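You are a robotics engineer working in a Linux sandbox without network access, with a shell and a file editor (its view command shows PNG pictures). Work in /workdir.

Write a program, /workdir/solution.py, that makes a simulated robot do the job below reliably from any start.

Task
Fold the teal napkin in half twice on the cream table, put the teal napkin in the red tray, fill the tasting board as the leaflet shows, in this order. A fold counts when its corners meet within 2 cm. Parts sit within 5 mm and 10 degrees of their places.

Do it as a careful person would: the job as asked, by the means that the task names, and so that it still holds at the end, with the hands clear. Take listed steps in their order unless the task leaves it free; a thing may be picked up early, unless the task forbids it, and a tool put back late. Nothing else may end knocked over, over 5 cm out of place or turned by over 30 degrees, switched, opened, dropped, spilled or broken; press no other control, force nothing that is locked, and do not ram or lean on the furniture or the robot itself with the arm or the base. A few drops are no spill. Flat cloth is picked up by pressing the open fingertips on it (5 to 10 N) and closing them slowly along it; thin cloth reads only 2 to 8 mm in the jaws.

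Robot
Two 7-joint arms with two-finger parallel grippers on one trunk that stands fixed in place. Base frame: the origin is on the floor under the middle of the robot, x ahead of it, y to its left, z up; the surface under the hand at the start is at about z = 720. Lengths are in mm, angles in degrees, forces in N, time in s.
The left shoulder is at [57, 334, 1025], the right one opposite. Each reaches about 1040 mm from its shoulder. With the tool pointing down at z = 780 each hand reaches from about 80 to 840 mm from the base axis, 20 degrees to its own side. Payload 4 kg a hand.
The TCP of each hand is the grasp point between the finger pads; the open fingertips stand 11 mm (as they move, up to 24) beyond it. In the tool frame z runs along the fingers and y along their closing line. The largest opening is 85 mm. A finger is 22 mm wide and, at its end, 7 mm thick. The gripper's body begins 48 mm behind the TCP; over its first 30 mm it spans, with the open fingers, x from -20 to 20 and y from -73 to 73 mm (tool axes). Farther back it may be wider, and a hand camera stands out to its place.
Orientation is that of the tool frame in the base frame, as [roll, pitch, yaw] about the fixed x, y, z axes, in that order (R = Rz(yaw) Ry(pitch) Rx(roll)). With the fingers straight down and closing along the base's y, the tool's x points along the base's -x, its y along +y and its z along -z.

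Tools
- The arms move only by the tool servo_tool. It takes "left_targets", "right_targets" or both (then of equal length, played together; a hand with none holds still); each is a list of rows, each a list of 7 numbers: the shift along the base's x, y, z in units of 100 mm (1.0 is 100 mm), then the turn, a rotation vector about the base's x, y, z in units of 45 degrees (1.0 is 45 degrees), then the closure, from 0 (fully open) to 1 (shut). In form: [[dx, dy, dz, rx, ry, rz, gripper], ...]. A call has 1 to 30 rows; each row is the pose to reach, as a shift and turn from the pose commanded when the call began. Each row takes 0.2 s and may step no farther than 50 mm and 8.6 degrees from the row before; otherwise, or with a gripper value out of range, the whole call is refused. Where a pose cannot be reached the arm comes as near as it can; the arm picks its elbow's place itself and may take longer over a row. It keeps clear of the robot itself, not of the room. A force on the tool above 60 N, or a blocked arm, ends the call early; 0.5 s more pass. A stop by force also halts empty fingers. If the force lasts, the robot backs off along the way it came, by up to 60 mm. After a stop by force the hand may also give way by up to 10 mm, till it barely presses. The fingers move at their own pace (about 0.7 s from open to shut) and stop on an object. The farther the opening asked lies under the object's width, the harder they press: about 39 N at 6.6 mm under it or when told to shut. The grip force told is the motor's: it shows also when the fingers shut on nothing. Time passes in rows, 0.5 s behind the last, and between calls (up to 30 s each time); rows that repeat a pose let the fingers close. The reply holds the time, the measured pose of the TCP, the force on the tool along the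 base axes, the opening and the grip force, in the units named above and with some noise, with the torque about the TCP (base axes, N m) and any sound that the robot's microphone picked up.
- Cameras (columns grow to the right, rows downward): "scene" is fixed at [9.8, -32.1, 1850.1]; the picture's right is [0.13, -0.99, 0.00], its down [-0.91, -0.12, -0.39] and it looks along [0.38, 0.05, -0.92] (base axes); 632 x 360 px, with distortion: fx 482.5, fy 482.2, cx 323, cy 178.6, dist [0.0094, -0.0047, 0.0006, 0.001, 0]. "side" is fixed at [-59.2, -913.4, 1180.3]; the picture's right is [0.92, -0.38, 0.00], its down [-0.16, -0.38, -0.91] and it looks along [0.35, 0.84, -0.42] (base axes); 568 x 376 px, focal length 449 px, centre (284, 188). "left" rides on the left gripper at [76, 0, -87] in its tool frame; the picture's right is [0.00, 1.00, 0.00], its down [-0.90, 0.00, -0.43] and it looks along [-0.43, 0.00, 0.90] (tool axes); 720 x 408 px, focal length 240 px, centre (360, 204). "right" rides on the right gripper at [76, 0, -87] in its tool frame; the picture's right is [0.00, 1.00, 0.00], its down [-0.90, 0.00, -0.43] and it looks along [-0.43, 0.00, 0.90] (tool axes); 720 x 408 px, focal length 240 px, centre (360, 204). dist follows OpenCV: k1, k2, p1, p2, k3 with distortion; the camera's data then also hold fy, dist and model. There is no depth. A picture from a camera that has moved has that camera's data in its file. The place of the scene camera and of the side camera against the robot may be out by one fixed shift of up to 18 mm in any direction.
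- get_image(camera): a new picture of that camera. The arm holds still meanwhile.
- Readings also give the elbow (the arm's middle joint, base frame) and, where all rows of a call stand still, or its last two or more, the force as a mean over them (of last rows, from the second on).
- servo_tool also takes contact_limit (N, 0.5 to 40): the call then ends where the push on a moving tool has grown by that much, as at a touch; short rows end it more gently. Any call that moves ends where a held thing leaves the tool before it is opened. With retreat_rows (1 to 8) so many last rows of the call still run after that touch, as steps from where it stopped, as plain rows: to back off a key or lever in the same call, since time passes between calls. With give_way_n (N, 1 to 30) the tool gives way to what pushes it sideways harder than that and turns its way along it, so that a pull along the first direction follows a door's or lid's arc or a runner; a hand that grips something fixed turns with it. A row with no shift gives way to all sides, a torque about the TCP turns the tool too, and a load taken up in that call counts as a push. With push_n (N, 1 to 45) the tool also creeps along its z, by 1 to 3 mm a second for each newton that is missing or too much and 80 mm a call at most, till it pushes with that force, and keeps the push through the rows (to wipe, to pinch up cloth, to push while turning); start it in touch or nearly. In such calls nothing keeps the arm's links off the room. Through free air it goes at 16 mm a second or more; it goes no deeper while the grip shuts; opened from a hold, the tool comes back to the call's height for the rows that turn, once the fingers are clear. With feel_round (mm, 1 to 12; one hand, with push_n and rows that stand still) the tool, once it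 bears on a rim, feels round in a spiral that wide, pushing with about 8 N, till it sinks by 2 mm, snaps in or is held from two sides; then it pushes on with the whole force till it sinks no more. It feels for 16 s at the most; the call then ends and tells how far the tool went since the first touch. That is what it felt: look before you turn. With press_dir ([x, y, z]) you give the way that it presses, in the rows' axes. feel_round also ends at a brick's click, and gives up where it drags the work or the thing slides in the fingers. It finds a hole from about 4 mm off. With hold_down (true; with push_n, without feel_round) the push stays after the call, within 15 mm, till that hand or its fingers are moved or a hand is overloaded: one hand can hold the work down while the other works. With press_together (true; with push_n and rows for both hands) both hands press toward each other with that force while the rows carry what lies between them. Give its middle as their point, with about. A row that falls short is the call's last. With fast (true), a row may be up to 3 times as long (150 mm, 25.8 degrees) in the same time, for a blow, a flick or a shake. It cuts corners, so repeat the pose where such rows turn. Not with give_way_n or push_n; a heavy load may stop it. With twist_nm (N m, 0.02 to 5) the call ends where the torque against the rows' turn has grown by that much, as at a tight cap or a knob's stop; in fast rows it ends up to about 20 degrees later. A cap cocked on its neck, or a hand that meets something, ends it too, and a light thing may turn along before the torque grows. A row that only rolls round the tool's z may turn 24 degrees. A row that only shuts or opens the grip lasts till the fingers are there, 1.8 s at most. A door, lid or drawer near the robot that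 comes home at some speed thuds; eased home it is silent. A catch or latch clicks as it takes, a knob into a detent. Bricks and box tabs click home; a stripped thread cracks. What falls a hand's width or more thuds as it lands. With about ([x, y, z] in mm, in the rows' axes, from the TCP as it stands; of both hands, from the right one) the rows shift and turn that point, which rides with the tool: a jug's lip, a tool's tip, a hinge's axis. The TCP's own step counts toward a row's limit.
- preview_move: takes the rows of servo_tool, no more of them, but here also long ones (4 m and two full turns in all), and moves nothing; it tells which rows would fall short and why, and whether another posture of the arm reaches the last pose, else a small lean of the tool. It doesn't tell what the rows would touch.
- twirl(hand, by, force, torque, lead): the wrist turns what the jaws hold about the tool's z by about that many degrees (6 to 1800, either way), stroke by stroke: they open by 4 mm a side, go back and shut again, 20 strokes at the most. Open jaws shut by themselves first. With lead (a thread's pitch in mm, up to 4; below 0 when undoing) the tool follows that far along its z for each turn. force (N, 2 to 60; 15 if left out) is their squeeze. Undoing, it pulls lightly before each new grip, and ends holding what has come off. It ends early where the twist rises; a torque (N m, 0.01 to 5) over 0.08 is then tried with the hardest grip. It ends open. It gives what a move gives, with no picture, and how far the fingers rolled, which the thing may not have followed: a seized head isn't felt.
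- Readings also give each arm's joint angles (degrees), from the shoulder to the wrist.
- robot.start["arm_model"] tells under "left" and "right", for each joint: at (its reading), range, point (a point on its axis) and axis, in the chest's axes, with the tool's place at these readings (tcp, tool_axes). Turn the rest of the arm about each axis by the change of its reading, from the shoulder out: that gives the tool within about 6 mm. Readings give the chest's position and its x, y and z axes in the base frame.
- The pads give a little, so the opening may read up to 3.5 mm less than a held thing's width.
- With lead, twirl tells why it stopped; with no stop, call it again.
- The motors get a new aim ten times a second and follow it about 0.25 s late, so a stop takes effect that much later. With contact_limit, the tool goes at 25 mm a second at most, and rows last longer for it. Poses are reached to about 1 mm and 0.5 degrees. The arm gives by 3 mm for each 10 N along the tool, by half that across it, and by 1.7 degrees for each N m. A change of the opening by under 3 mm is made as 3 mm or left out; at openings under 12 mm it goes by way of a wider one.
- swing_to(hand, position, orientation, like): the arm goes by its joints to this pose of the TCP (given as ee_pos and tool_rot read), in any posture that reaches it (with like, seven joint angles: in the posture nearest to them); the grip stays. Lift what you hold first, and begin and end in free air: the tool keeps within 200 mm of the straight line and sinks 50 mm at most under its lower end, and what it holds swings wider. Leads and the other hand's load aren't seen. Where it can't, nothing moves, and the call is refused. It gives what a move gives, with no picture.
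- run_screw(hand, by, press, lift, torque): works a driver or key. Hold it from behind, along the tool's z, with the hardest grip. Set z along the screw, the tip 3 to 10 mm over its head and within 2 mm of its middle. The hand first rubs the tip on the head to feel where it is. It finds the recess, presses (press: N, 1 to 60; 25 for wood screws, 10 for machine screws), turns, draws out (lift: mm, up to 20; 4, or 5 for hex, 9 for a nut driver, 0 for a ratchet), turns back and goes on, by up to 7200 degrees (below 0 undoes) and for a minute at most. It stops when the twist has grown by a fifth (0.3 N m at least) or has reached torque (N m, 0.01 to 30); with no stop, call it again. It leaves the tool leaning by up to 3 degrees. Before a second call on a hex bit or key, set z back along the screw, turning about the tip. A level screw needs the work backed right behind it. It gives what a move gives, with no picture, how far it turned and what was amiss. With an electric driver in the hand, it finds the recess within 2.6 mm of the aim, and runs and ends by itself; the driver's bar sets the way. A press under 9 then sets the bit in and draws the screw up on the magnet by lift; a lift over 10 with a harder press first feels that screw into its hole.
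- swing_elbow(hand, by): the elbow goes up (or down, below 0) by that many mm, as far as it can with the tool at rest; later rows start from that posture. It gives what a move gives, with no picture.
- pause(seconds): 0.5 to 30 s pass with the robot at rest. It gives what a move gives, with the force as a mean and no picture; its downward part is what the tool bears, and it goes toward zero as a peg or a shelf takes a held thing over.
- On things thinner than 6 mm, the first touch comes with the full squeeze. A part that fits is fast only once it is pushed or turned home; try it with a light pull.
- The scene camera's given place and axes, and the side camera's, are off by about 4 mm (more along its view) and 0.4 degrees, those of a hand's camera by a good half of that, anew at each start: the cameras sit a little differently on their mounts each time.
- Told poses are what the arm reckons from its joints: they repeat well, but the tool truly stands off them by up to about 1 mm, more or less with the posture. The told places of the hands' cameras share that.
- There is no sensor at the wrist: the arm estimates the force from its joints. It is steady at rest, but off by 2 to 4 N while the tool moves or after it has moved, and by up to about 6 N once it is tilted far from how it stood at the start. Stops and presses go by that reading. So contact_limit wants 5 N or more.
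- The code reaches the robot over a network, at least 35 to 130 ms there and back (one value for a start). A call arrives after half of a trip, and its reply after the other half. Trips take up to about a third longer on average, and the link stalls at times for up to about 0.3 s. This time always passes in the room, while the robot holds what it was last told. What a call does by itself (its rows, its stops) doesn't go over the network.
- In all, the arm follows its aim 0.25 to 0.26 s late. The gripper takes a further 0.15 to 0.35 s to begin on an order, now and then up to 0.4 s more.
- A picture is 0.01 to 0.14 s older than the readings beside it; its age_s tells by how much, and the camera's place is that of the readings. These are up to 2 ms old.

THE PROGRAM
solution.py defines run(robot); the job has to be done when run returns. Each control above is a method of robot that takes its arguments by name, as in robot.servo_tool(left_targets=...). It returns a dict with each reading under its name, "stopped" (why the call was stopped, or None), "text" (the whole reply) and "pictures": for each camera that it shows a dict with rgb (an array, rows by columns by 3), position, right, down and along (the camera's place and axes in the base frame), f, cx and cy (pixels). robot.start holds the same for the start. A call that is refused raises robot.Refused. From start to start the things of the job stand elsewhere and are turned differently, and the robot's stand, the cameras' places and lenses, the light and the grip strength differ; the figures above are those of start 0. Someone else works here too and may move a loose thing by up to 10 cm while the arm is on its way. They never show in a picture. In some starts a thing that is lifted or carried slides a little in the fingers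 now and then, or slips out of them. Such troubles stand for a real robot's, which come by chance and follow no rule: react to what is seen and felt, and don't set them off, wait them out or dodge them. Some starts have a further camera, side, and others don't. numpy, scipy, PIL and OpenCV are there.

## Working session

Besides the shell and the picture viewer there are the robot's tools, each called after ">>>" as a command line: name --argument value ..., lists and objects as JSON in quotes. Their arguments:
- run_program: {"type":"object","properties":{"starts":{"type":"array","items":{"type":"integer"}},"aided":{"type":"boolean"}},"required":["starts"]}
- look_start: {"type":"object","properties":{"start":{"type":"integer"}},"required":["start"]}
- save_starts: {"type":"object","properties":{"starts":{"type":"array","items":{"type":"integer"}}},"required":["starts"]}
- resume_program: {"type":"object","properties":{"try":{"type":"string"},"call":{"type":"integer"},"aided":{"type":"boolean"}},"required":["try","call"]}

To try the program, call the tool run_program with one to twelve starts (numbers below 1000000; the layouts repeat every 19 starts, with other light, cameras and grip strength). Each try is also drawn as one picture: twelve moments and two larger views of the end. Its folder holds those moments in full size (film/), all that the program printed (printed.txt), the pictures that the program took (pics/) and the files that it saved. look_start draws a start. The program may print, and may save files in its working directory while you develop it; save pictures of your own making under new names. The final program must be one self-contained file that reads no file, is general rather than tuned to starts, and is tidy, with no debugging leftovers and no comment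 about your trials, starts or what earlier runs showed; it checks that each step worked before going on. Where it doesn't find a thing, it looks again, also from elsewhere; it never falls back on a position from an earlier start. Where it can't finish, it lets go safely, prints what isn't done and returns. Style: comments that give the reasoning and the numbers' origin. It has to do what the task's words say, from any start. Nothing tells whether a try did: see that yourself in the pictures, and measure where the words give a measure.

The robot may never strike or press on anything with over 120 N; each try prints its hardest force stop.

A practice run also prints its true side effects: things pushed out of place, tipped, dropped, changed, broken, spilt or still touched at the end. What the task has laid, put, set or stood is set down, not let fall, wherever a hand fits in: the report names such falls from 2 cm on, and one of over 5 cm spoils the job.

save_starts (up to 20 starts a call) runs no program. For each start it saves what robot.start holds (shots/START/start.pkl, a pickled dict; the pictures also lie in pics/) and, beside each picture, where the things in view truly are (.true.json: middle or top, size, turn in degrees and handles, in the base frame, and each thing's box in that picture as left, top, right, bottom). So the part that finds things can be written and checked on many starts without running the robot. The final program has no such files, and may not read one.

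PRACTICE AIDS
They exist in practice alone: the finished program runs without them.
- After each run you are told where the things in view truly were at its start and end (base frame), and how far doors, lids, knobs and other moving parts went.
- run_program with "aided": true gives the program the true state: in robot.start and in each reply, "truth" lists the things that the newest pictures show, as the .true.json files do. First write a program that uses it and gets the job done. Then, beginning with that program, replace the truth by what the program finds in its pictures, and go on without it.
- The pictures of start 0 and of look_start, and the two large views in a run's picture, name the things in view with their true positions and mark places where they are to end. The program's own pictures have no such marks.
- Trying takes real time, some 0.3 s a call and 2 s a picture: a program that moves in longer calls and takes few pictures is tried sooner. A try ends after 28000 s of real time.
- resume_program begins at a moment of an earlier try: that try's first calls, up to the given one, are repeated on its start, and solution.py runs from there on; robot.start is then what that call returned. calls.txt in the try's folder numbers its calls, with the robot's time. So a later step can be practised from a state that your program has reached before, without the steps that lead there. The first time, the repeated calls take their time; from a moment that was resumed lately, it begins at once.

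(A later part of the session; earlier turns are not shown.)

```bash
cd /workdir; for s in 116 119 123 124 125; do echo == $s; awk '/^FLAT/{on=1} on' runs/077_start$s/log.txt | grep -v "wad\|^    area\|dipped\|ironed\|   l " | sed 's/np.float64//g; s/ open .*//' | cut -c1-175; done
```

```text
== 116
FLAT 254.7 59:07
  half l 85.3/0 r 13.2/0 [((745.6), (7.3))]
  pinched l 85.3/0 r 1.9/33 [((745.0), (4.8))]
268.0 #121 scored [[382, -220, 727], [367, 91, 725], [681, 84, 721], [691, -191, 728]] d 311 314 275 310 x 426 430 top 736.0
  half l 85.3/0 r 12.4/0 [((745.3), (7.7))]
  pinched l 85.3/0 r 1.9/35 [((745.3), (3.7))]
282.2 #128 scored [[383, -220, 727], [373, 91, 725], [686, 84, 721], [692, -191, 728]] d 311 313 275 310 x 429 426 top 736.0
  half l 85.3/0 r 12.7/1 [((745.5), (8.2))]
  pinched l 85.3/0 r 1.9/31 [((746.2), (0.8))]
302.5 #135 scored [[370, -203, 726], [364, 73, 725], [677, 93, 721], [680, -214, 729]] d 276 314 307 310 x 426 427 top 738.0
313.5 #139 look [[375, -215, 726], [368, 86, 725], [679, 92, 721], [681, -214, 728]] d 301 311 306 306 x 432 434 top 731.0
  half l 14.3/0 r 14.3/1 [((745.3), (7.9)), ((745.3), (8.0))]
  pinched l 1.9/28 r 1.9/29 [((745.2), (3.1)), ((745.7), (1.7))]
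334.1 #145 try [[392, -220, 726], [388, 92, 725], [663, 98, 721], [666, -217, 729]] d 312 275 315 274 x 418 416 top 743.0
334.1 #146 pinched [[392, -220, 726], [388, 92, 725], [663, 98, 721], [666, -217, 729]] d 312 275 315 274 x 418 416 top 743.0
  lifted l 1.9/28 r 1.9/29
335.8 #148 tented [[423, -218, 726], [417, 90, 725], [633, 95, 721], [636, -216, 729]] d 308 216 311 213 x 377 376 top 802.0
340.3 #150 hang [[302, -219, 767], [297, 93, 767], [311, 95, 759], [321, -216, 762]] d 312 16 311 20 x 314 310 top 914.0
351.4 #155 dragged [[465, -218, 729], [461, 94, 725], [460, 96, 724], [462, -219, 721]] d 312 2 315 9 x 314 313 top 750.0
364.3 #161 look [[465, -218, 729], [461, 94, 725], [459, 96, 724], [462, -219, 721]] d 312 3 315 9 x 314 313 top 729.0
  CHECK first [313.9 158.6]
381.2 #169 creased [[464, -218, 728], [461, 93, 725], [459, 96, 724], [462, -219, 721]] d 311 4 315 7 x 314 312 top 728.0
393.3 #176 look [[673, -142, 728], [363, -137, 724], [361, -138, 724], [675, -145, 721]] d 310 2 314 8 x 312 312 top 728.0
  half l 15.1/1 r 15.1/2 [((747.6), (7.9)), ((746.7), (8.1))]
  pinched l 7.3/4 r 3.5/34 [((747.5), (2.4)), ((746.5), (2.3))]
    again l 2.4/35 r 3.5/34
428.8 #187 try [[654, -147, 728], [380, -139, 724], [378, -141, 723], [656, -150, 721]] d 274 3 278 8 x 276 276 top 743.0
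428.8 #188 pinched [[654, -147, 728], [380, -139, 724], [378, -141, 723], [656, -150, 721]] d 274 3 278 8 x 276 276 top 743.0
  lifted l 2.4/35 r 3.5/34
430.4 #190 tented [[626, -146, 729], [410, -142, 724], [408, -144, 724], [628, -149, 721]] d 216 3 220 9 x 218 218 top 802.0
435.0 #192 hang [[327, -138, 761], [295, -140, 766], [302, -142, 758], [305, -139, 759]] d 32 11 4 22 x 25 12 top 916.0
445.3 #197 dragged [[408, -145, 721], [402, -143, 727], [400, -144, 727], [400, -140, 724]] d 9 2 5 10 x 10 5 top 750.0
467.3 #205 look [[408, -145, 721], [402, -143, 728], [400, -144, 727], [400, -140, 725]] d 9 2 4 10 x 10 5 top 733.0
JOG a 8 b 5
468.7 #207 look [[408, -145, 721], [402, -143, 728], [400, -144, 727], [400, -140, 725]] d 9 2 4 10 x 10 5 top 733.0
LIMIT
== 119
FLAT 250.4 59:27
  half l 84.8/0 r 12.4/1 [((744.6), (7.9))]
  pinched l 84.8/0 r 2.0/41 [((744.4), (3.6))]
263.6 #121 scored [[303, -233, 725], [293, 71, 734], [604, 66, 721], [612, -207, 723]] d 304 311 273 310 x 424 423 top 736.0
  half l 84.8/0 r 12.4/1 [((744.4), (7.8))]
  pinched l 84.8/0 r 2.0/41 [((744.3), (3.6))]
278.4 #128 scored [[305, -233, 725], [299, 70, 734], [609, 66, 721], [614, -205, 723]] d 303 310 271 310 x 426 418 top 736.0
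  half l 84.8/0 r 12.4/1 [((744.8), (8.0))]
  pinched l 84.8/0 r 2.0/41 [((745.2), (-0.0))]
292.8 #135 scored [[294, -220, 725], [286, 50, 734], [594, 84, 721], [602, -228, 723]] d 270 310 312 308 x 427 421 top 736.0
304.2 #139 look [[296, -225, 724], [293, 67, 735], [598, 83, 721], [603, -227, 723]] d 292 306 310 307 x 431 427 top 735.0
  half l 15.2/1 r 14.4/1 [((744.8), (8.0)), ((744.6), (8.2))]
  pinched l 2.0/37 r 2.0/34 [((745.2), (0.8)), ((744.8), (1.1))]
324.8 #145 try [[314, -232, 724], [309, 72, 734], [583, 86, 721], [587, -229, 723]] d 304 275 315 273 x 417 410 top 741.0
324.8 #146 pinched [[314, -232, 724], [309, 72, 734], [583, 86, 721], [587, -229, 723]] d 304 275 315 273 x 417 410 top 741.0
  lifted l 2.0/38 r 2.0/34
326.3 #148 tented [[343, -228, 725], [338, 70, 735], [550, 81, 721], [555, -227, 723]] d 298 213 308 212 x 372 368 top 802.0
331.4 #150 hang [[206, -228, 765], [196, 75, 771], [212, 81, 758], [213, -230, 761]] d 303 21 311 8 x 309 306 top 914.0
342.6 #155 dragged [[392, -228, 727], [395, 76, 735], [388, 83, 722], [390, -231, 721]] d 304 16 314 7 x 311 307 top 748.0
354.9 #161 look [[392, -228, 727], [394, 76, 735], [388, 83, 722], [390, -231, 721]] d 304 16 314 7 x 311 307 top 735.0
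  CHECK first [316.6 159.7]
371.8 #169 creased [[392, -228, 727], [392, 78, 731], [388, 83, 722], [390, -231, 721]] d 306 11 314 7 x 311 309 top 731.0
383.6 #176 look [[601, -150, 727], [296, -134, 731], [290, -138, 722], [603, -151, 721]] d 305 12 313 6 x 311 308 top 731.0
  half l 14.4/1 r 14.8/1 [((746.9), (7.8)), ((746.0), (8.1))]
  pinched l 2.8/34 r 3.6/31 [((746.9), (3.7)), ((746.0), (2.0))]
415.4 #186 try [[586, -149, 727], [313, -135, 730], [307, -139, 722], [588, -150, 721]] d 273 11 281 6 x 279 276 top 742.0
415.4 #187 pinched [[586, -149, 727], [313, -135, 730], [307, -139, 722], [588, -150, 721]] d 273 11 281 6 x 279 276 top 742.0
  lifted l 2.4/34 r 3.6/31
417.0 #189 tented [[551, -152, 728], [342, -140, 730], [336, -145, 722], [554, -153, 721]] d 209 11 218 8 x 215 213 top 802.0
418.9 #191 lowered [[552, -153, 727], [341, -139, 730], [335, -143, 722], [555, -154, 721]] d 211 11 220 7 x 217 215 top 744.0
468.6 #199 look [[577, -153, 725], [303, -166, 730], [307, -172, 722], [570, -158, 721]] d 274 11 263 9 x 271 267 top 755.0
  half l 14.8/1 r 15.2/1 [((746.8), (7.8)), ((745.9), (8.3))]
  pinched l 2.8/14 r 2.0/36 [((747.1), (2.6)), ((746.7), (0.1))]
504.2 #209 try [[562, -145, 725], [320, -157, 730], [321, -164, 722], [556, -152, 721]] d 242 11 235 10 x 242 236 top 771.0
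  half l 14.8/2 r 18.0/1 [((747.0), (7.9)), ((745.3), (8.6))]
  pinched l 3.2/29 r 2.0/26 [((747.2), (2.9)), ((745.3), (1.5))]
519.1 #215 try [[561, -147, 725], [323, -157, 730], [322, -162, 722], [555, -154, 721]] d 238 9 233 10 x 239 232 top 771.0
  half l 14.4/1 r 21.2/1 [((747.1), (8.1)), ((745.1), (8.0))]
  pinched l 2.8/41 r 2.4/26 [((747.0), (3.0)), ((745.7), (3.8))]
532.3 #221 try [[549, -167, 725], [330, -160, 730], [329, -166, 721], [545, -170, 721]] d 219 11 216 6 x 220 215 top 763.0
  half l 14.8/0 r 24.0/1 [((746.9), (8.0)), ((744.8), (8.2))]
  pinched l 3.2/31 r 2.4/8 [((746.8), (3.2)), ((745.8), (2.7))]
    again l 3.2/30 r 2.4/16
553.4 #228 try [[548, -168, 725], [330, -156, 730], [316, -155, 722], [547, -169, 721]] d 218 16 231 4 x 232 218 top 767.0
553.4 #229 pinched [[548, -168, 725], [330, -156, 730], [316, -155, 722], [547, -169, 721]] d 218 16 231 4 x 232 218 top 767.0
  lifted l 3.2/30 r 2.4/16
555.0 #231 tented [[520, -169, 723], [367, -158, 727], [354, -157, 723], [519, -169, 721]] d 153 14 165 2 x 166 153 top 828.0
559.6 #233 hang [[241, -175, 791], [193, -150, 803], [204, -148, 781], [229, -167, 786]] d 55 25 32 15 x 47 43 top 937.0
570.2 #238 dragged [[385, -180, 721], [376, -151, 733], [359, -146, 724], [377, -173, 724]] d 33 20 32 11 x 43 24 top 771.0
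589.1 #246 look [[385, -183, 721], [377, -156, 733], [359, -151, 725], [377, -177, 724]] d 31 20 32 10 x 41 23 top 744.0
JOG a 32 b 26
595.0 #250 jog0 [[385, -183, 721], [376, -156, 732], [358, -151, 720], [377, -177, 724]] d 31 22 32 10 x 42 22 top 744.0
597.9 #252 jog1 [[370, -172, 721], [381, -155, 727], [371, -159, 720], [368, -169, 724]] d 21 13 11 5 x 13 19 top 754.0
599.2 #254 jog2 [[372, -178, 721], [375, -160, 732], [364, -157, 723], [367, -173, 724]] d 21 15 16 8 x 23 17 top 753.0
601.8 #256 look [[372, -178, 721], [375, -160, 732], [364, -157, 723], [367, -173, 724]] d 21 15 16 8 x 23 17 top 753.0
LIMIT
== 123
FLAT 252.6 59:19
  half l 85.2/0 r 12.8/1 [((744.5), (7.2))]
  pinched l 85.2/0 r 2.0/25 [((744.4), (4.6))]
270.3 #122 scored [[380, -229, 729], [361, 80, 721], [675, 72, 721], [683, -196, 729]] d 310 314 268 305 x 422 424 top 736.0
  half l 85.2/0 r 12.8/1 [((744.6), (6.9))]
  pinched l 85.2/0 r 2.0/27 [((744.6), (2.7))]
284.0 #129 scored [[381, -228, 729], [365, 80, 721], [678, 74, 721], [686, -193, 729]] d 309 313 267 307 x 424 421 top 736.0
  half l 85.2/0 r 12.8/1 [((745.0), (7.4))]
  pinched l 85.2/0 r 2.0/25 [((745.3), (1.2))]
302.9 #136 scored [[368, -212, 727], [353, 60, 721], [666, 86, 721], [674, -216, 729]] d 272 314 302 306 x 421 423 top 736.0
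312.9 #140 look [[381, -234, 730], [356, 69, 721], [668, 86, 721], [680, -216, 729]] d 304 312 302 300 x 430 432 top 730.0
  half l 14.8/1 r 14.8/1 [((745.5), (8.1)), ((744.9), (7.8))]
  pinched l 2.0/24 r 2.0/20 [((745.9), (2.6)), ((744.8), (2.5))]
333.1 #146 try [[397, -240, 727], [374, 72, 721], [651, 92, 721], [664, -219, 729]] d 313 278 311 268 x 418 411 top 738.0
333.1 #147 pinched [[397, -240, 727], [374, 72, 721], [651, 92, 721], [664, -219, 729]] d 313 278 311 268 x 418 411 top 738.0
  lifted l 2.0/24 r 2.0/20
334.7 #149 tented [[428, -233, 728], [408, 73, 721], [621, 86, 721], [635, -219, 729]] d 307 213 305 207 x 373 370 top 802.0
339.4 #151 hang [[296, -230, 767], [304, 81, 766], [302, 82, 759], [308, -225, 762]] d 311 7 307 14 x 312 306 top 915.0
350.3 #156 dragged [[463, -229, 730], [461, 82, 722], [458, 84, 721], [461, -228, 721]] d 311 4 312 9 x 313 310 top 750.0
363.1 #162 look [[463, -229, 731], [461, 82, 722], [458, 84, 721], [461, -228, 721]] d 311 4 312 10 x 313 310 top 731.0
  CHECK first [314.6 159.6]
379.4 #170 creased [[462, -230, 729], [461, 81, 722], [458, 84, 721], [461, -229, 721]] d 311 4 313 8 x 314 310 top 729.0
391.2 #177 look [[671, -155, 729], [361, -135, 722], [358, -138, 721], [670, -156, 721]] d 311 4 313 8 x 314 310 top 729.0
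  half l 14.8/2 r 14.8/2 [((747.6), (7.7)), ((746.1), (7.8))]
  pinched l 2.7/25 r 4.1/26 [((747.7), (3.8)), ((746.3), (2.5))]
    again l 2.7/25 r 4.1/30
    again l 2.7/25 r 4.1/28
    again l 2.7/25 r 4.4/21
428.3 #190 try [[656, -154, 729], [377, -135, 722], [374, -138, 721], [656, -155, 721]] d 280 4 283 8 x 283 280 top 742.0
428.3 #191 pinched [[656, -154, 729], [377, -135, 722], [373, -138, 721], [656, -155, 721]] d 280 5 284 8 x 284 280 top 742.0
  lifted l 2.7/24 r 4.4/21
429.8 #193 tented [[623, -157, 730], [408, -143, 722], [405, -145, 721], [623, -158, 721]] d 216 4 218 9 x 219 216 top 803.0
431.7 #195 lowered [[622, -162, 729], [408, -143, 722], [405, -145, 721], [623, -161, 721]] d 215 4 219 8 x 218 216 top 744.0
452.7 #203 look [[667, -169, 729], [382, -153, 722], [382, -156, 721], [650, -175, 721]] d 286 3 269 20 x 285 269 top 751.0
  half l 14.8/1 r 15.6/3 [((749.0), (7.7)), ((745.9), (8.0))]
  pinched l 3.2/21 r 13.3/18 [((750.4), (4.4)), ((746.3), (2.6))]
    again l 3.2/21 r 12.8/28
    again l 3.2/20 r 12.8/27
    again l 3.2/21 r 12.8/26
486.1 #216 try [[650, -198, 727], [395, -150, 722], [394, -154, 721], [640, -197, 721]] d 260 4 250 12 x 260 249 top 748.0
  half l 15.1/1 r 15.6/4 [((748.2), (7.8)), ((746.0), (7.8))]
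  pinched l 8.0/4 r 13.3/29 [((749.1), (4.8)), ((746.1), (3.3))]
    again l 2.7/29 r 12.8/29
    again l 2.7/29 r 12.8/28
    again l 2.7/29 r 12.8/26
510.5 #225 try [[647, -200, 730], [394, -149, 722], [392, -153, 721], [647, -199, 721]] d 258 5 259 9 x 259 258 top 745.0
  half l 15.1/2 r 15.6/2 [((748.1), (7.7)), ((746.0), (8.0))]
  pinched l 10.9/27 r 12.4/29 [((748.4), (4.4)), ((746.2), (1.2))]
    again l 2.7/13 r 12.8/27
    again l 2.7/14 r 12.4/28
    again l 2.7/13 r 12.8/27
530.7 #234 try [[648, -203, 730], [395, -149, 722], [393, -153, 721], [647, -201, 721]] d 259 5 258 9 x 260 257 top 747.0
  half l 15.1/1 r 15.6/2 [((747.8), (7.6)), ((746.1), (7.8))]
  pinched l 4.1/8 r 12.4/28 [((747.9), (4.4)), ((746.5), (3.7))]
    again l 3.6/12 r 11.6/29
    again l 4.8/3 r 11.2/28
    again l 2.7/29 r 10.9/29
564.8 #243 try [[646, -199, 730], [394, -141, 722], [392, -145, 721], [646, -198, 721]] d 259 5 259 9 x 260 258 top 748.0
564.8 #244 pinched [[646, -199, 730], [394, -141, 722], [392, -145, 721], [646, -198, 721]] d 259 5 259 9 x 260 258 top 748.0
  lifted l 2.7/29 r 10.9/28
566.4 #246 tented [[604, -199, 731], [415, -150, 722], [414, -154, 721], [603, -198, 721]] d 195 4 194 10 x 196 194 top 805.0
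571.2 #248 hang [[323, -182, 777], [308, -162, 760], [276, -101, 725], [296, -108, 750]] d 30 77 33 83 x 107 56 top 919.0
581.4 #253 dragged [[413, -178, 721], [394, -172, 721], [360, -73, 723], [383, -93, 721]] d 20 105 31 90 x 118 80 top 752.0
601.9 #261 look [[413, -178, 721], [394, -172, 721], [360, -73, 723], [383, -93, 721]] d 20 105 31 90 x 118 80 top 740.0
JOG a 61 b 100
603.2 #263 look [[413, -178, 721], [394, -172, 721], [360, -73, 723], [383, -93, 721]] d 20 105 31 90 x 118 80 top 740.0
LIMIT
== 124
FLAT 300.4 01:25
  half l 85.2/0 r 11.2/2 [((745.6), (7.7))]
  pinched l 85.2/0 r 1.9/23 [((745.7), (4.5))]
313.1 #134 scored [[399, 8, 721], [401, -307, 721], [711, -274, 722], [712, -31, 721]] d 315 312 243 315 x 421 416 top 737.0
  half l 85.2/0 r 10.5/1 [((745.7), (7.6))]
  pinched l 85.2/0 r 2.8/22 [((745.4), (4.3))]
327.8 #141 scored [[404, 7, 721], [409, -308, 721], [716, -252, 721], [717, -29, 721]] d 315 312 223 315 x 405 416 top 737.0
  half l 85.2/0 r 10.5/2 [((745.5), (7.8))]
  pinched l 85.2/0 r 1.9/23 [((746.1), (0.2))]
345.7 #148 scored [[386, -9, 721], [394, -287, 721], [706, -283, 721], [701, 0, 721]] d 278 312 283 315 x 421 420 top 736.0
355.3 #152 look [[390, 0, 721], [399, -302, 721], [707, -282, 722], [701, -1, 721]] d 302 309 281 311 x 424 426 top 734.0
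    again l 85.2/0 r 2.5/3
    again l 85.2/0 r 3.7/2
    again l 85.2/0 r 1.9/23
  pinch right [ 423.5 -277.9  743. ] -133 [-0. -0.] op 46.0 w 1.9 23.2
    again l 1.9/23 r 1.9/23
  pinch left [ 659.6 -272.4  745.7] 131 [ 18. -21.] op 46.0 w 1.9 22.5
  flat True 1.0
423.2 #174 hang [[294, -280, 805], [332, -304, 1082], [330, -24, 1045], [298, -76, 839]] d 281 282 215 207 x 353 335 top 1092.0
429.9 #176 trailed [[388, -329, 721], [681, -304, 745], [662, -15, 721], [375, -106, 724]] d 295 291 301 223 x 417 365 top 752.0
453.5 #187 look [[388, -326, 721], [684, -315, 732], [662, -23, 724], [381, -104, 724]] d 296 293 292 222 x 409 369 top 751.0
  pinch right [ 663.6 -285.6  743. ] -232 [ 0. -0.] op 46.0 w 1.9 22.5
    again l 2.5/5 r 1.9/23
    again l 3.7/2 r 1.9/22
    again l 1.9/22 r 1.9/23
  pinch left [650.3 -49.5 743.3] 50 [-0. -0.] op 46.0 w 1.9 21.5
  flat True 1.0
514.4 #206 hang [[306, -301, 801], [335, -311, 1086], [324, -23, 1067], [289, -84, 801]] d 287 289 275 218 x 385 367 top 1086.0
520.8 #208 trailed [[392, -350, 721], [682, -307, 749], [664, -20, 732], [369, -99, 728]] d 295 288 305 252 x 428 376 top 749.0
546.4 #219 look [[392, -347, 721], [695, -315, 721], [672, -33, 721], [377, -96, 727]] d 305 283 302 252 x 421 386 top 739.0
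LIMIT
== 125
FLAT 273.2 00:18
  half l 85.0/0 r 12.1/2 [((745.6), (7.6))]
  pinched l 85.0/0 r 2.3/24 [((745.9), (4.9))]
286.0 #124 scored [[351, -293, 723], [328, 17, 725], [644, 26, 721], [656, -242, 731]] d 311 316 268 309 x 433 418 top 736.0
  half l 85.0/0 r 12.1/1 [((745.6), (7.4))]
  pinched l 85.0/0 r 5.1/3 [((745.3), (5.6))]
303.6 #131 scored [[356, -290, 723], [338, 19, 725], [653, 25, 721], [660, -238, 731]] d 310 315 263 309 x 433 412 top 738.0
  half l 85.0/0 r 11.7/1 [((745.8), (7.9))]
  pinched l 85.0/0 r 2.0/24 [((745.7), (0.5))]
318.2 #138 scored [[341, -274, 724], [326, -2, 725], [638, 43, 721], [650, -265, 731]] d 272 315 308 309 x 434 417 top 739.0
328.9 #142 look [[346, -283, 727], [331, 13, 726], [639, 43, 721], [650, -265, 731]] d 296 309 308 305 x 438 423 top 732.0
351.1 #152 pulled [[360, -296, 725], [331, 13, 724], [647, 34, 721], [668, -278, 731]] d 310 317 313 309 x 437 445 top 731.0
363.2 #157 look [[359, -296, 725], [331, 13, 725], [647, 33, 721], [662, -274, 731]] d 310 317 308 304 x 437 438 top 731.0
  half l 13.7/0 r 13.7/1 [((745.7), (7.9)), ((745.5), (8.2))]
  pinched l 2.0/24 r 2.0/24 [((745.3), (3.0)), ((745.7), (3.5))]
378.0 #163 try [[377, -296, 724], [349, 13, 725], [628, 35, 721], [647, -276, 731]] d 310 280 312 271 x 415 415 top 737.0
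378.0 #164 pinched [[377, -296, 724], [349, 13, 725], [628, 35, 721], [647, -276, 731]] d 310 280 312 271 x 415 415 top 737.0
  lifted l 2.0/23 r 2.0/23
379.6 #166 tented [[407, -289, 725], [384, 15, 725], [600, 30, 721], [617, -276, 731]] d 305 217 307 210 x 373 373 top 801.0
384.5 #168 hang [[245, -285, 768], [242, 22, 766], [255, 25, 758], [266, -285, 760]] d 307 16 310 22 x 310 308 top 915.0
395.6 #173 dragged [[415, -284, 727], [411, 25, 725], [409, 26, 724], [410, -288, 721]] d 309 2 314 9 x 310 313 top 750.0
408.1 #179 look [[415, -284, 727], [411, 25, 725], [409, 26, 724], [410, -287, 721]] d 309 2 313 8 x 310 312 top 728.0
  CHECK first [315.1 156.2]
424.8 #187 creased [[415, -284, 726], [412, 25, 725], [411, 25, 724], [410, -288, 721]] d 309 1 313 8 x 309 313 top 727.0
436.6 #194 look [[618, -223, 726], [311, -201, 725], [310, -202, 723], [622, -228, 721]] d 308 2 313 8 x 309 312 top 727.0
  half l 14.0/1 r 14.4/2 [((747.6), (7.4)), ((746.6), (8.3))]
  pinched l 5.1/4 r 3.5/24 [((747.4), (3.2)), ((747.6), (2.1))]
    again l 2.7/25 r 3.5/24
470.3 #205 try [[583, -239, 727], [327, -201, 725], [326, -203, 723], [601, -234, 721]] d 259 3 277 20 x 260 276 top 740.0
470.3 #206 pinched [[583, -239, 727], [327, -201, 725], [326, -203, 723], [601, -234, 721]] d 259 3 277 20 x 260 276 top 740.0
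  lifted l 2.7/24 r 3.5/24
471.9 #208 tented [[554, -236, 726], [361, -209, 725], [359, -211, 724], [572, -231, 721]] d 195 3 214 19 x 197 212 top 801.0
473.8 #210 lowered [[561, -242, 728], [357, -206, 725], [356, -207, 724], [573, -239, 721]] d 207 2 219 14 x 208 219 top 742.0
496.4 #218 look [[547, -249, 726], [339, -207, 725], [338, -209, 724], [553, -251, 721]] d 212 2 219 8 x 213 219 top 754.0
  half l 14.8/3 r 14.0/2 [((748.8), (7.4)), ((746.8), (8.8))]
  pinched l 2.3/24 r 5.1/4 [((749.2), (4.8)), ((747.3), (2.6))]
    again l 2.3/23 r 3.9/7
    again l 2.3/24 r 3.9/3
    again l 2.3/24 r 3.1/24
540.1 #231 try [[511, -259, 724], [362, -211, 725], [359, -212, 723], [523, -260, 721]] d 157 4 171 12 x 159 168 top 779.0
  half l 16.4/1 r 14.0/2 [((749.3), (7.8)), ((746.7), (8.0))]
  pinched l 9.0/20 r 6.2/7 [((749.8), (4.2)), ((747.7), (1.1))]
    again l 9.8/18 r 6.2/7
    again l 3.9/7 r 4.3/23
    again l 2.7/24 r 3.9/24
578.1 #240 try [[516, -257, 723], [348, -195, 724], [345, -196, 723], [543, -255, 721]] d 179 3 207 27 x 182 204 top 762.0
578.1 #241 pinched [[516, -257, 723], [348, -195, 724], [345, -196, 723], [543, -255, 721]] d 179 3 207 27 x 182 204 top 762.0
  lifted l 2.7/24 r 3.9/24
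579.7 #243 tented [[480, -251, 723], [383, -220, 723], [379, -222, 722], [508, -251, 721]] d 102 5 132 28 x 105 129 top 826.0
584.2 #245 hang [[259, -243, 822], [240, -236, 809], [240, -235, 799], [249, -233, 798]] d 24 10 9 28 x 31 15 top 936.0
594.5 #250 dragged [[419, -248, 721], [392, -235, 726], [387, -237, 725], [389, -237, 725]] d 30 5 2 32 x 34 4 top 770.0
614.0 #258 look [[419, -248, 721], [392, -235, 726], [387, -237, 725], [389, -238, 725]] d 30 5 2 32 x 34 4 top 742.0
JOG a 28 b 18
619.5 #262 jog0 [[419, -248, 721], [392, -236, 724], [387, -237, 720], [389, -238, 720]] d 30 6 2 32 x 34 5 top 742.0
622.6 #264 jog1 [[421, -248, 721], [404, -237, 725], [401, -239, 720], [402, -240, 720]] d 21 6 1 21 x 22 6 top 741.0
624.4 #266 jog2 [[422, -249, 721], [396, -239, 731], [394, -241, 728], [396, -240, 727]] d 30 4 2 28 x 30 4 top 743.0
626.5 #268 look [[422, -249, 721], [396, -239, 731], [394, -241, 728], [396, -240, 727]] d 30 4 2 28 x 30 4 top 743.0
LIMIT
```

```bash
cd /workdir; cat ss.py | head -30; python3 ss.py 077 | cut -c1-700
```

```text
"""ss.py RUN starts: compact story of the spread"""
import sys,re,ast,numpy as np,glob
run=sys.argv[1]
starts=sys.argv[2:] or sorted([d.split('start')[-1] for d in glob.glob(f'runs/{run}_start*')],key=int)
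for s in starts:
    out=[]; L=open(f'runs/{run}_start{s}/log.txt').read().split('\n')
    for i,l in enumerate(L):
        if l.startswith('FLAT'): out.append('FLAT'+l.split()[1].split('.')[0]); break
        m=re.match(r'\s*([\d.]+) (?:#\d+ )?(\w+)(?: (\[\[.*\]\]) d (\d+) (\d+) (\d+) (\d+) x (\d+) (\d+))?',l)
        if m and m[2] in('look','fan','tent','trailed','pulled'):
            a=re.search(r'area ([\d.]+)',L[i+1]); t=f'\n  {float(m[1]):.0f} ' if m[2]=='look' else ''
            if m[3]: out.append(t+m[2]+(f'({a[1]})' if a else '')+(f'x{m[8]}/{m[9]}' if m[2] in('fan','tent') else '[%s %s %s %s]'%m.groups()[3:7]))
            else: out.append(t+m[2]+(f'({a[1]})' if a else ''))
        elif ' pinch ' in l: out.append(l.split()[1][0].upper()+l.split(' op ')[1].split()[0].split('.')[0]+':'+l.split(' w ')[1].split()[0])
        elif l.startswith(('  hem','  tip','  flat')): out.append(' '.join(l.split()[:1]+(l.split()[1:] if 'flat' in l else [])))
        elif l.startswith(('SETB','GIVE','STOP','TEXT','LIM')): out.append('!'+l[8:50])
    print(s,*out)
114 
  74 look(0.20)[131 55 121 148] R34:1.6 fan(0.55)x433/44 L46:1.9 hem tent(0.58)x367/136 L46:1.9 flat False -1.0 trailed[284 294 315 276] 
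  208 look(0.91)[293 304 315 285] pulled[300 313 317 300] 
  249 look(0.97)[301 314 313 295] pulled[303 312 315 297] 
  277 look(0.93)[300 304 310 298] pulled[305 314 316 303] 
  310 look(0.97)[304 313 313 298] R46:1.6 L46:1.9 flat True 1.0 trailed[306 307 268 286] 
  383 look(0.94)[303 308 303 285] !
115 
  119 look(0.18)[110 71 131 129] R34:2.2 fan(0.46)x427/27 L46:2.5 hem tent(0.58)x420/87 L46:2.2 flat False -1.0 trailed[297 284 302 259] 
  251 look(0.86)[295 304 301 263] R46:2.2 L46:2.2 flat True 1.0 trailed[279 287 290 238] 
  323 look(0.90)[303 301 290 237] pulled[302 309 300 241] 
  366 look(0.87)[302 304 287 241] !
116 
  107 look(0.20)[124 72 174 150] R34:1.6 fan(0.55)x442/22 L46:1.9 hem tent(0.59)x368/132 L46:1.9 flat False -1.0 trailed[296 285 315 298] 
  225 look(0.98)[299 298 313 305] pulled[313 309 316 309] 
  255 look(1.01)[312 310 313 306] FLAT254
117 
  101 look(0.25)[108 99 202 151] R34:2.4 fan(0.41)x384/103 L46:2.0 hem tent(0.57)x399/223 !no second corner shows 
  213 look(0.61)[211 310 118 293] R46:1.6 L46:2.0 flat True -1.0 trailed[300 287 274 285] !vo_tool stopped in row 3 (left hand): the  !stopped in row 3 (left hand): the held thi 
  270 look(0.96)[306 297 279 284] R46:2.0 L46:2.0 flat True -1.0 trailed[292 292 276 304] !vo_tool stopped in row 3 (left hand): the  !stopped in row 3 (left hand): the held thi 
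  328 look(0.93)[300 277 289 302] !vo_tool stopped in row 4 (left hand): the  !stopped in row 4 (left hand): the held thi 
  363 look(1.00)[311 300 299 308] !
118 
  75 look(0.22)[103 98 167 136] R34:0.0 R44:1.7 fan(0.37)x159/186 !the first grip was not on a corner 
  139 look(0.26)[75 41 126 74] R34:0.0 R44:2.0 fan(0.45)x91/381 L34:1.7 tip tent(0.49)x29/400 L46:2.0 flat False -1.0 trailed[273 280 290 263] 
  280 look(0.47)[275 286 293 262] R34:0.0 R44:2.0 fan(0.54)x53/343 L46:2.0 hem tent(0.72)x242/386 L46:2.0 flat False -1.0 trailed[290 311 285 284] 
  409 look(0.94)[298 307 299 292] !
119 
  104 look(0.22)[89 100 182 166] R34:2.0 fan(0.49)x413/52 L46:2.4 hem tent(0.59)x421/87 L46:2.0 flat False -1.0 trailed[286 284 314 289] 
  220 look(0.99)[291 304 312 300] pulled[303 312 314 310] 
  250 look(1.02)[303 311 311 306] FLAT250
120 
  119 look(0.21)[107 85 114 173] R34:1.7 fan(0.53)x399/37 L46:2.0 hem tent(0.38)x311/98 L46:2.0 flat False -1.0 trailed[259 276 289 292] 
  256 look(0.84)[271 275 306 288] R46:2.0 L46:2.0 flat True 1.0 trailed[313 307 278 288] 
  322 look(0.96)[312 296 298 297] pulled[314 308 308 309] 
  350 look(1.00)[313 308 305 304] !
121 
  70 look(0.19)[114 78 137 147] R34:2.1 fan(0.49)x429/58 L46:2.1 hem tent(0.55)x410/59 L46:2.1 flat False -1.0 trailed[295 235 297 287] 
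  191 look(0.92)[298 245 301 295] R34:0.8 !the napkin's corner is no longer where it  
  223 look(0.93)[273 258 303 306] R46:2.1 L46:0.8 L56:2.1 flat True 1.0 trailed[304 245 285 280] 
  319 look(0.88)[298 244 297 294] pulled[315 246 301 308] 
  362 look(0.89)[304 248 301 304] !
122 
  68 look(0.23)[108 75 150 140] R34:2.0 fan(0.43)x420/3 L34:1.6 tip tent(0.54)x438/24 L46:2.4 L38:2.0 flat False -1.0 trailed[294 219 289 292] 
  234 look(0.91)[299 234 289 298] R46:2.0 L46:1.6 flat True 1.0 trailed[298 310 279 293] 
  314 look(0.80)[298 309 298 179] R46:2.0 !.0 ['left hand out of reach, approached as !.8 ['left hand out of reach, approached as !the arm fell short of its aim !.4 ['left hand out of reach, approached as !.6 ['left hand out of reach, approached as 
  369 look(0.80)[300 309 293 188] !
123 
  100 look(0.23)[121 63 144 165] R34:2.0 fan(0.54)x433/59 L46:2.0 hem tent(0.58)x367/129 L46:1.5 flat False -1.0 trailed[299 292 311 289] 
  222 look(0.98)[304 307 309 296] pulled[311 315 312 307] 
  253 look(0.99)[308 313 305 299] FLAT252
124 
  85 look(0.24)[108 154 171 163] R34:1.9 fan(0.43)x395/35 L46:1.9 hem tent(0.39)x400/42 L46:1.9 flat False -1.0 trailed[292 146 288 286] 
  204 look(0.67)[295 145 304 294] R46:1.9 L46:1.6 flat True 1.0 trailed[316 304 295 292] 
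  272 look(0.97)[314 298 293 302] pulled[317 310 301 314] 
  300 look(1.00)[315 310 295 309] FLAT300
125 
  69 look(0.19)[102 81 129 124] R34:2.0 fan(0.38)x423/38 L34:1.6 tip tent(0.51)x444/35 L46:2.0 flat False -1.0 trailed[285 293 312 305] 
  210 look(0.96)[293 303 310 303] pulled[308 318 313 308] 
  245 look(0.97)[306 314 304 301] pulled[309 313 312 309] 
  273 look(0.99)[308 307 309 309] FLAT273
```

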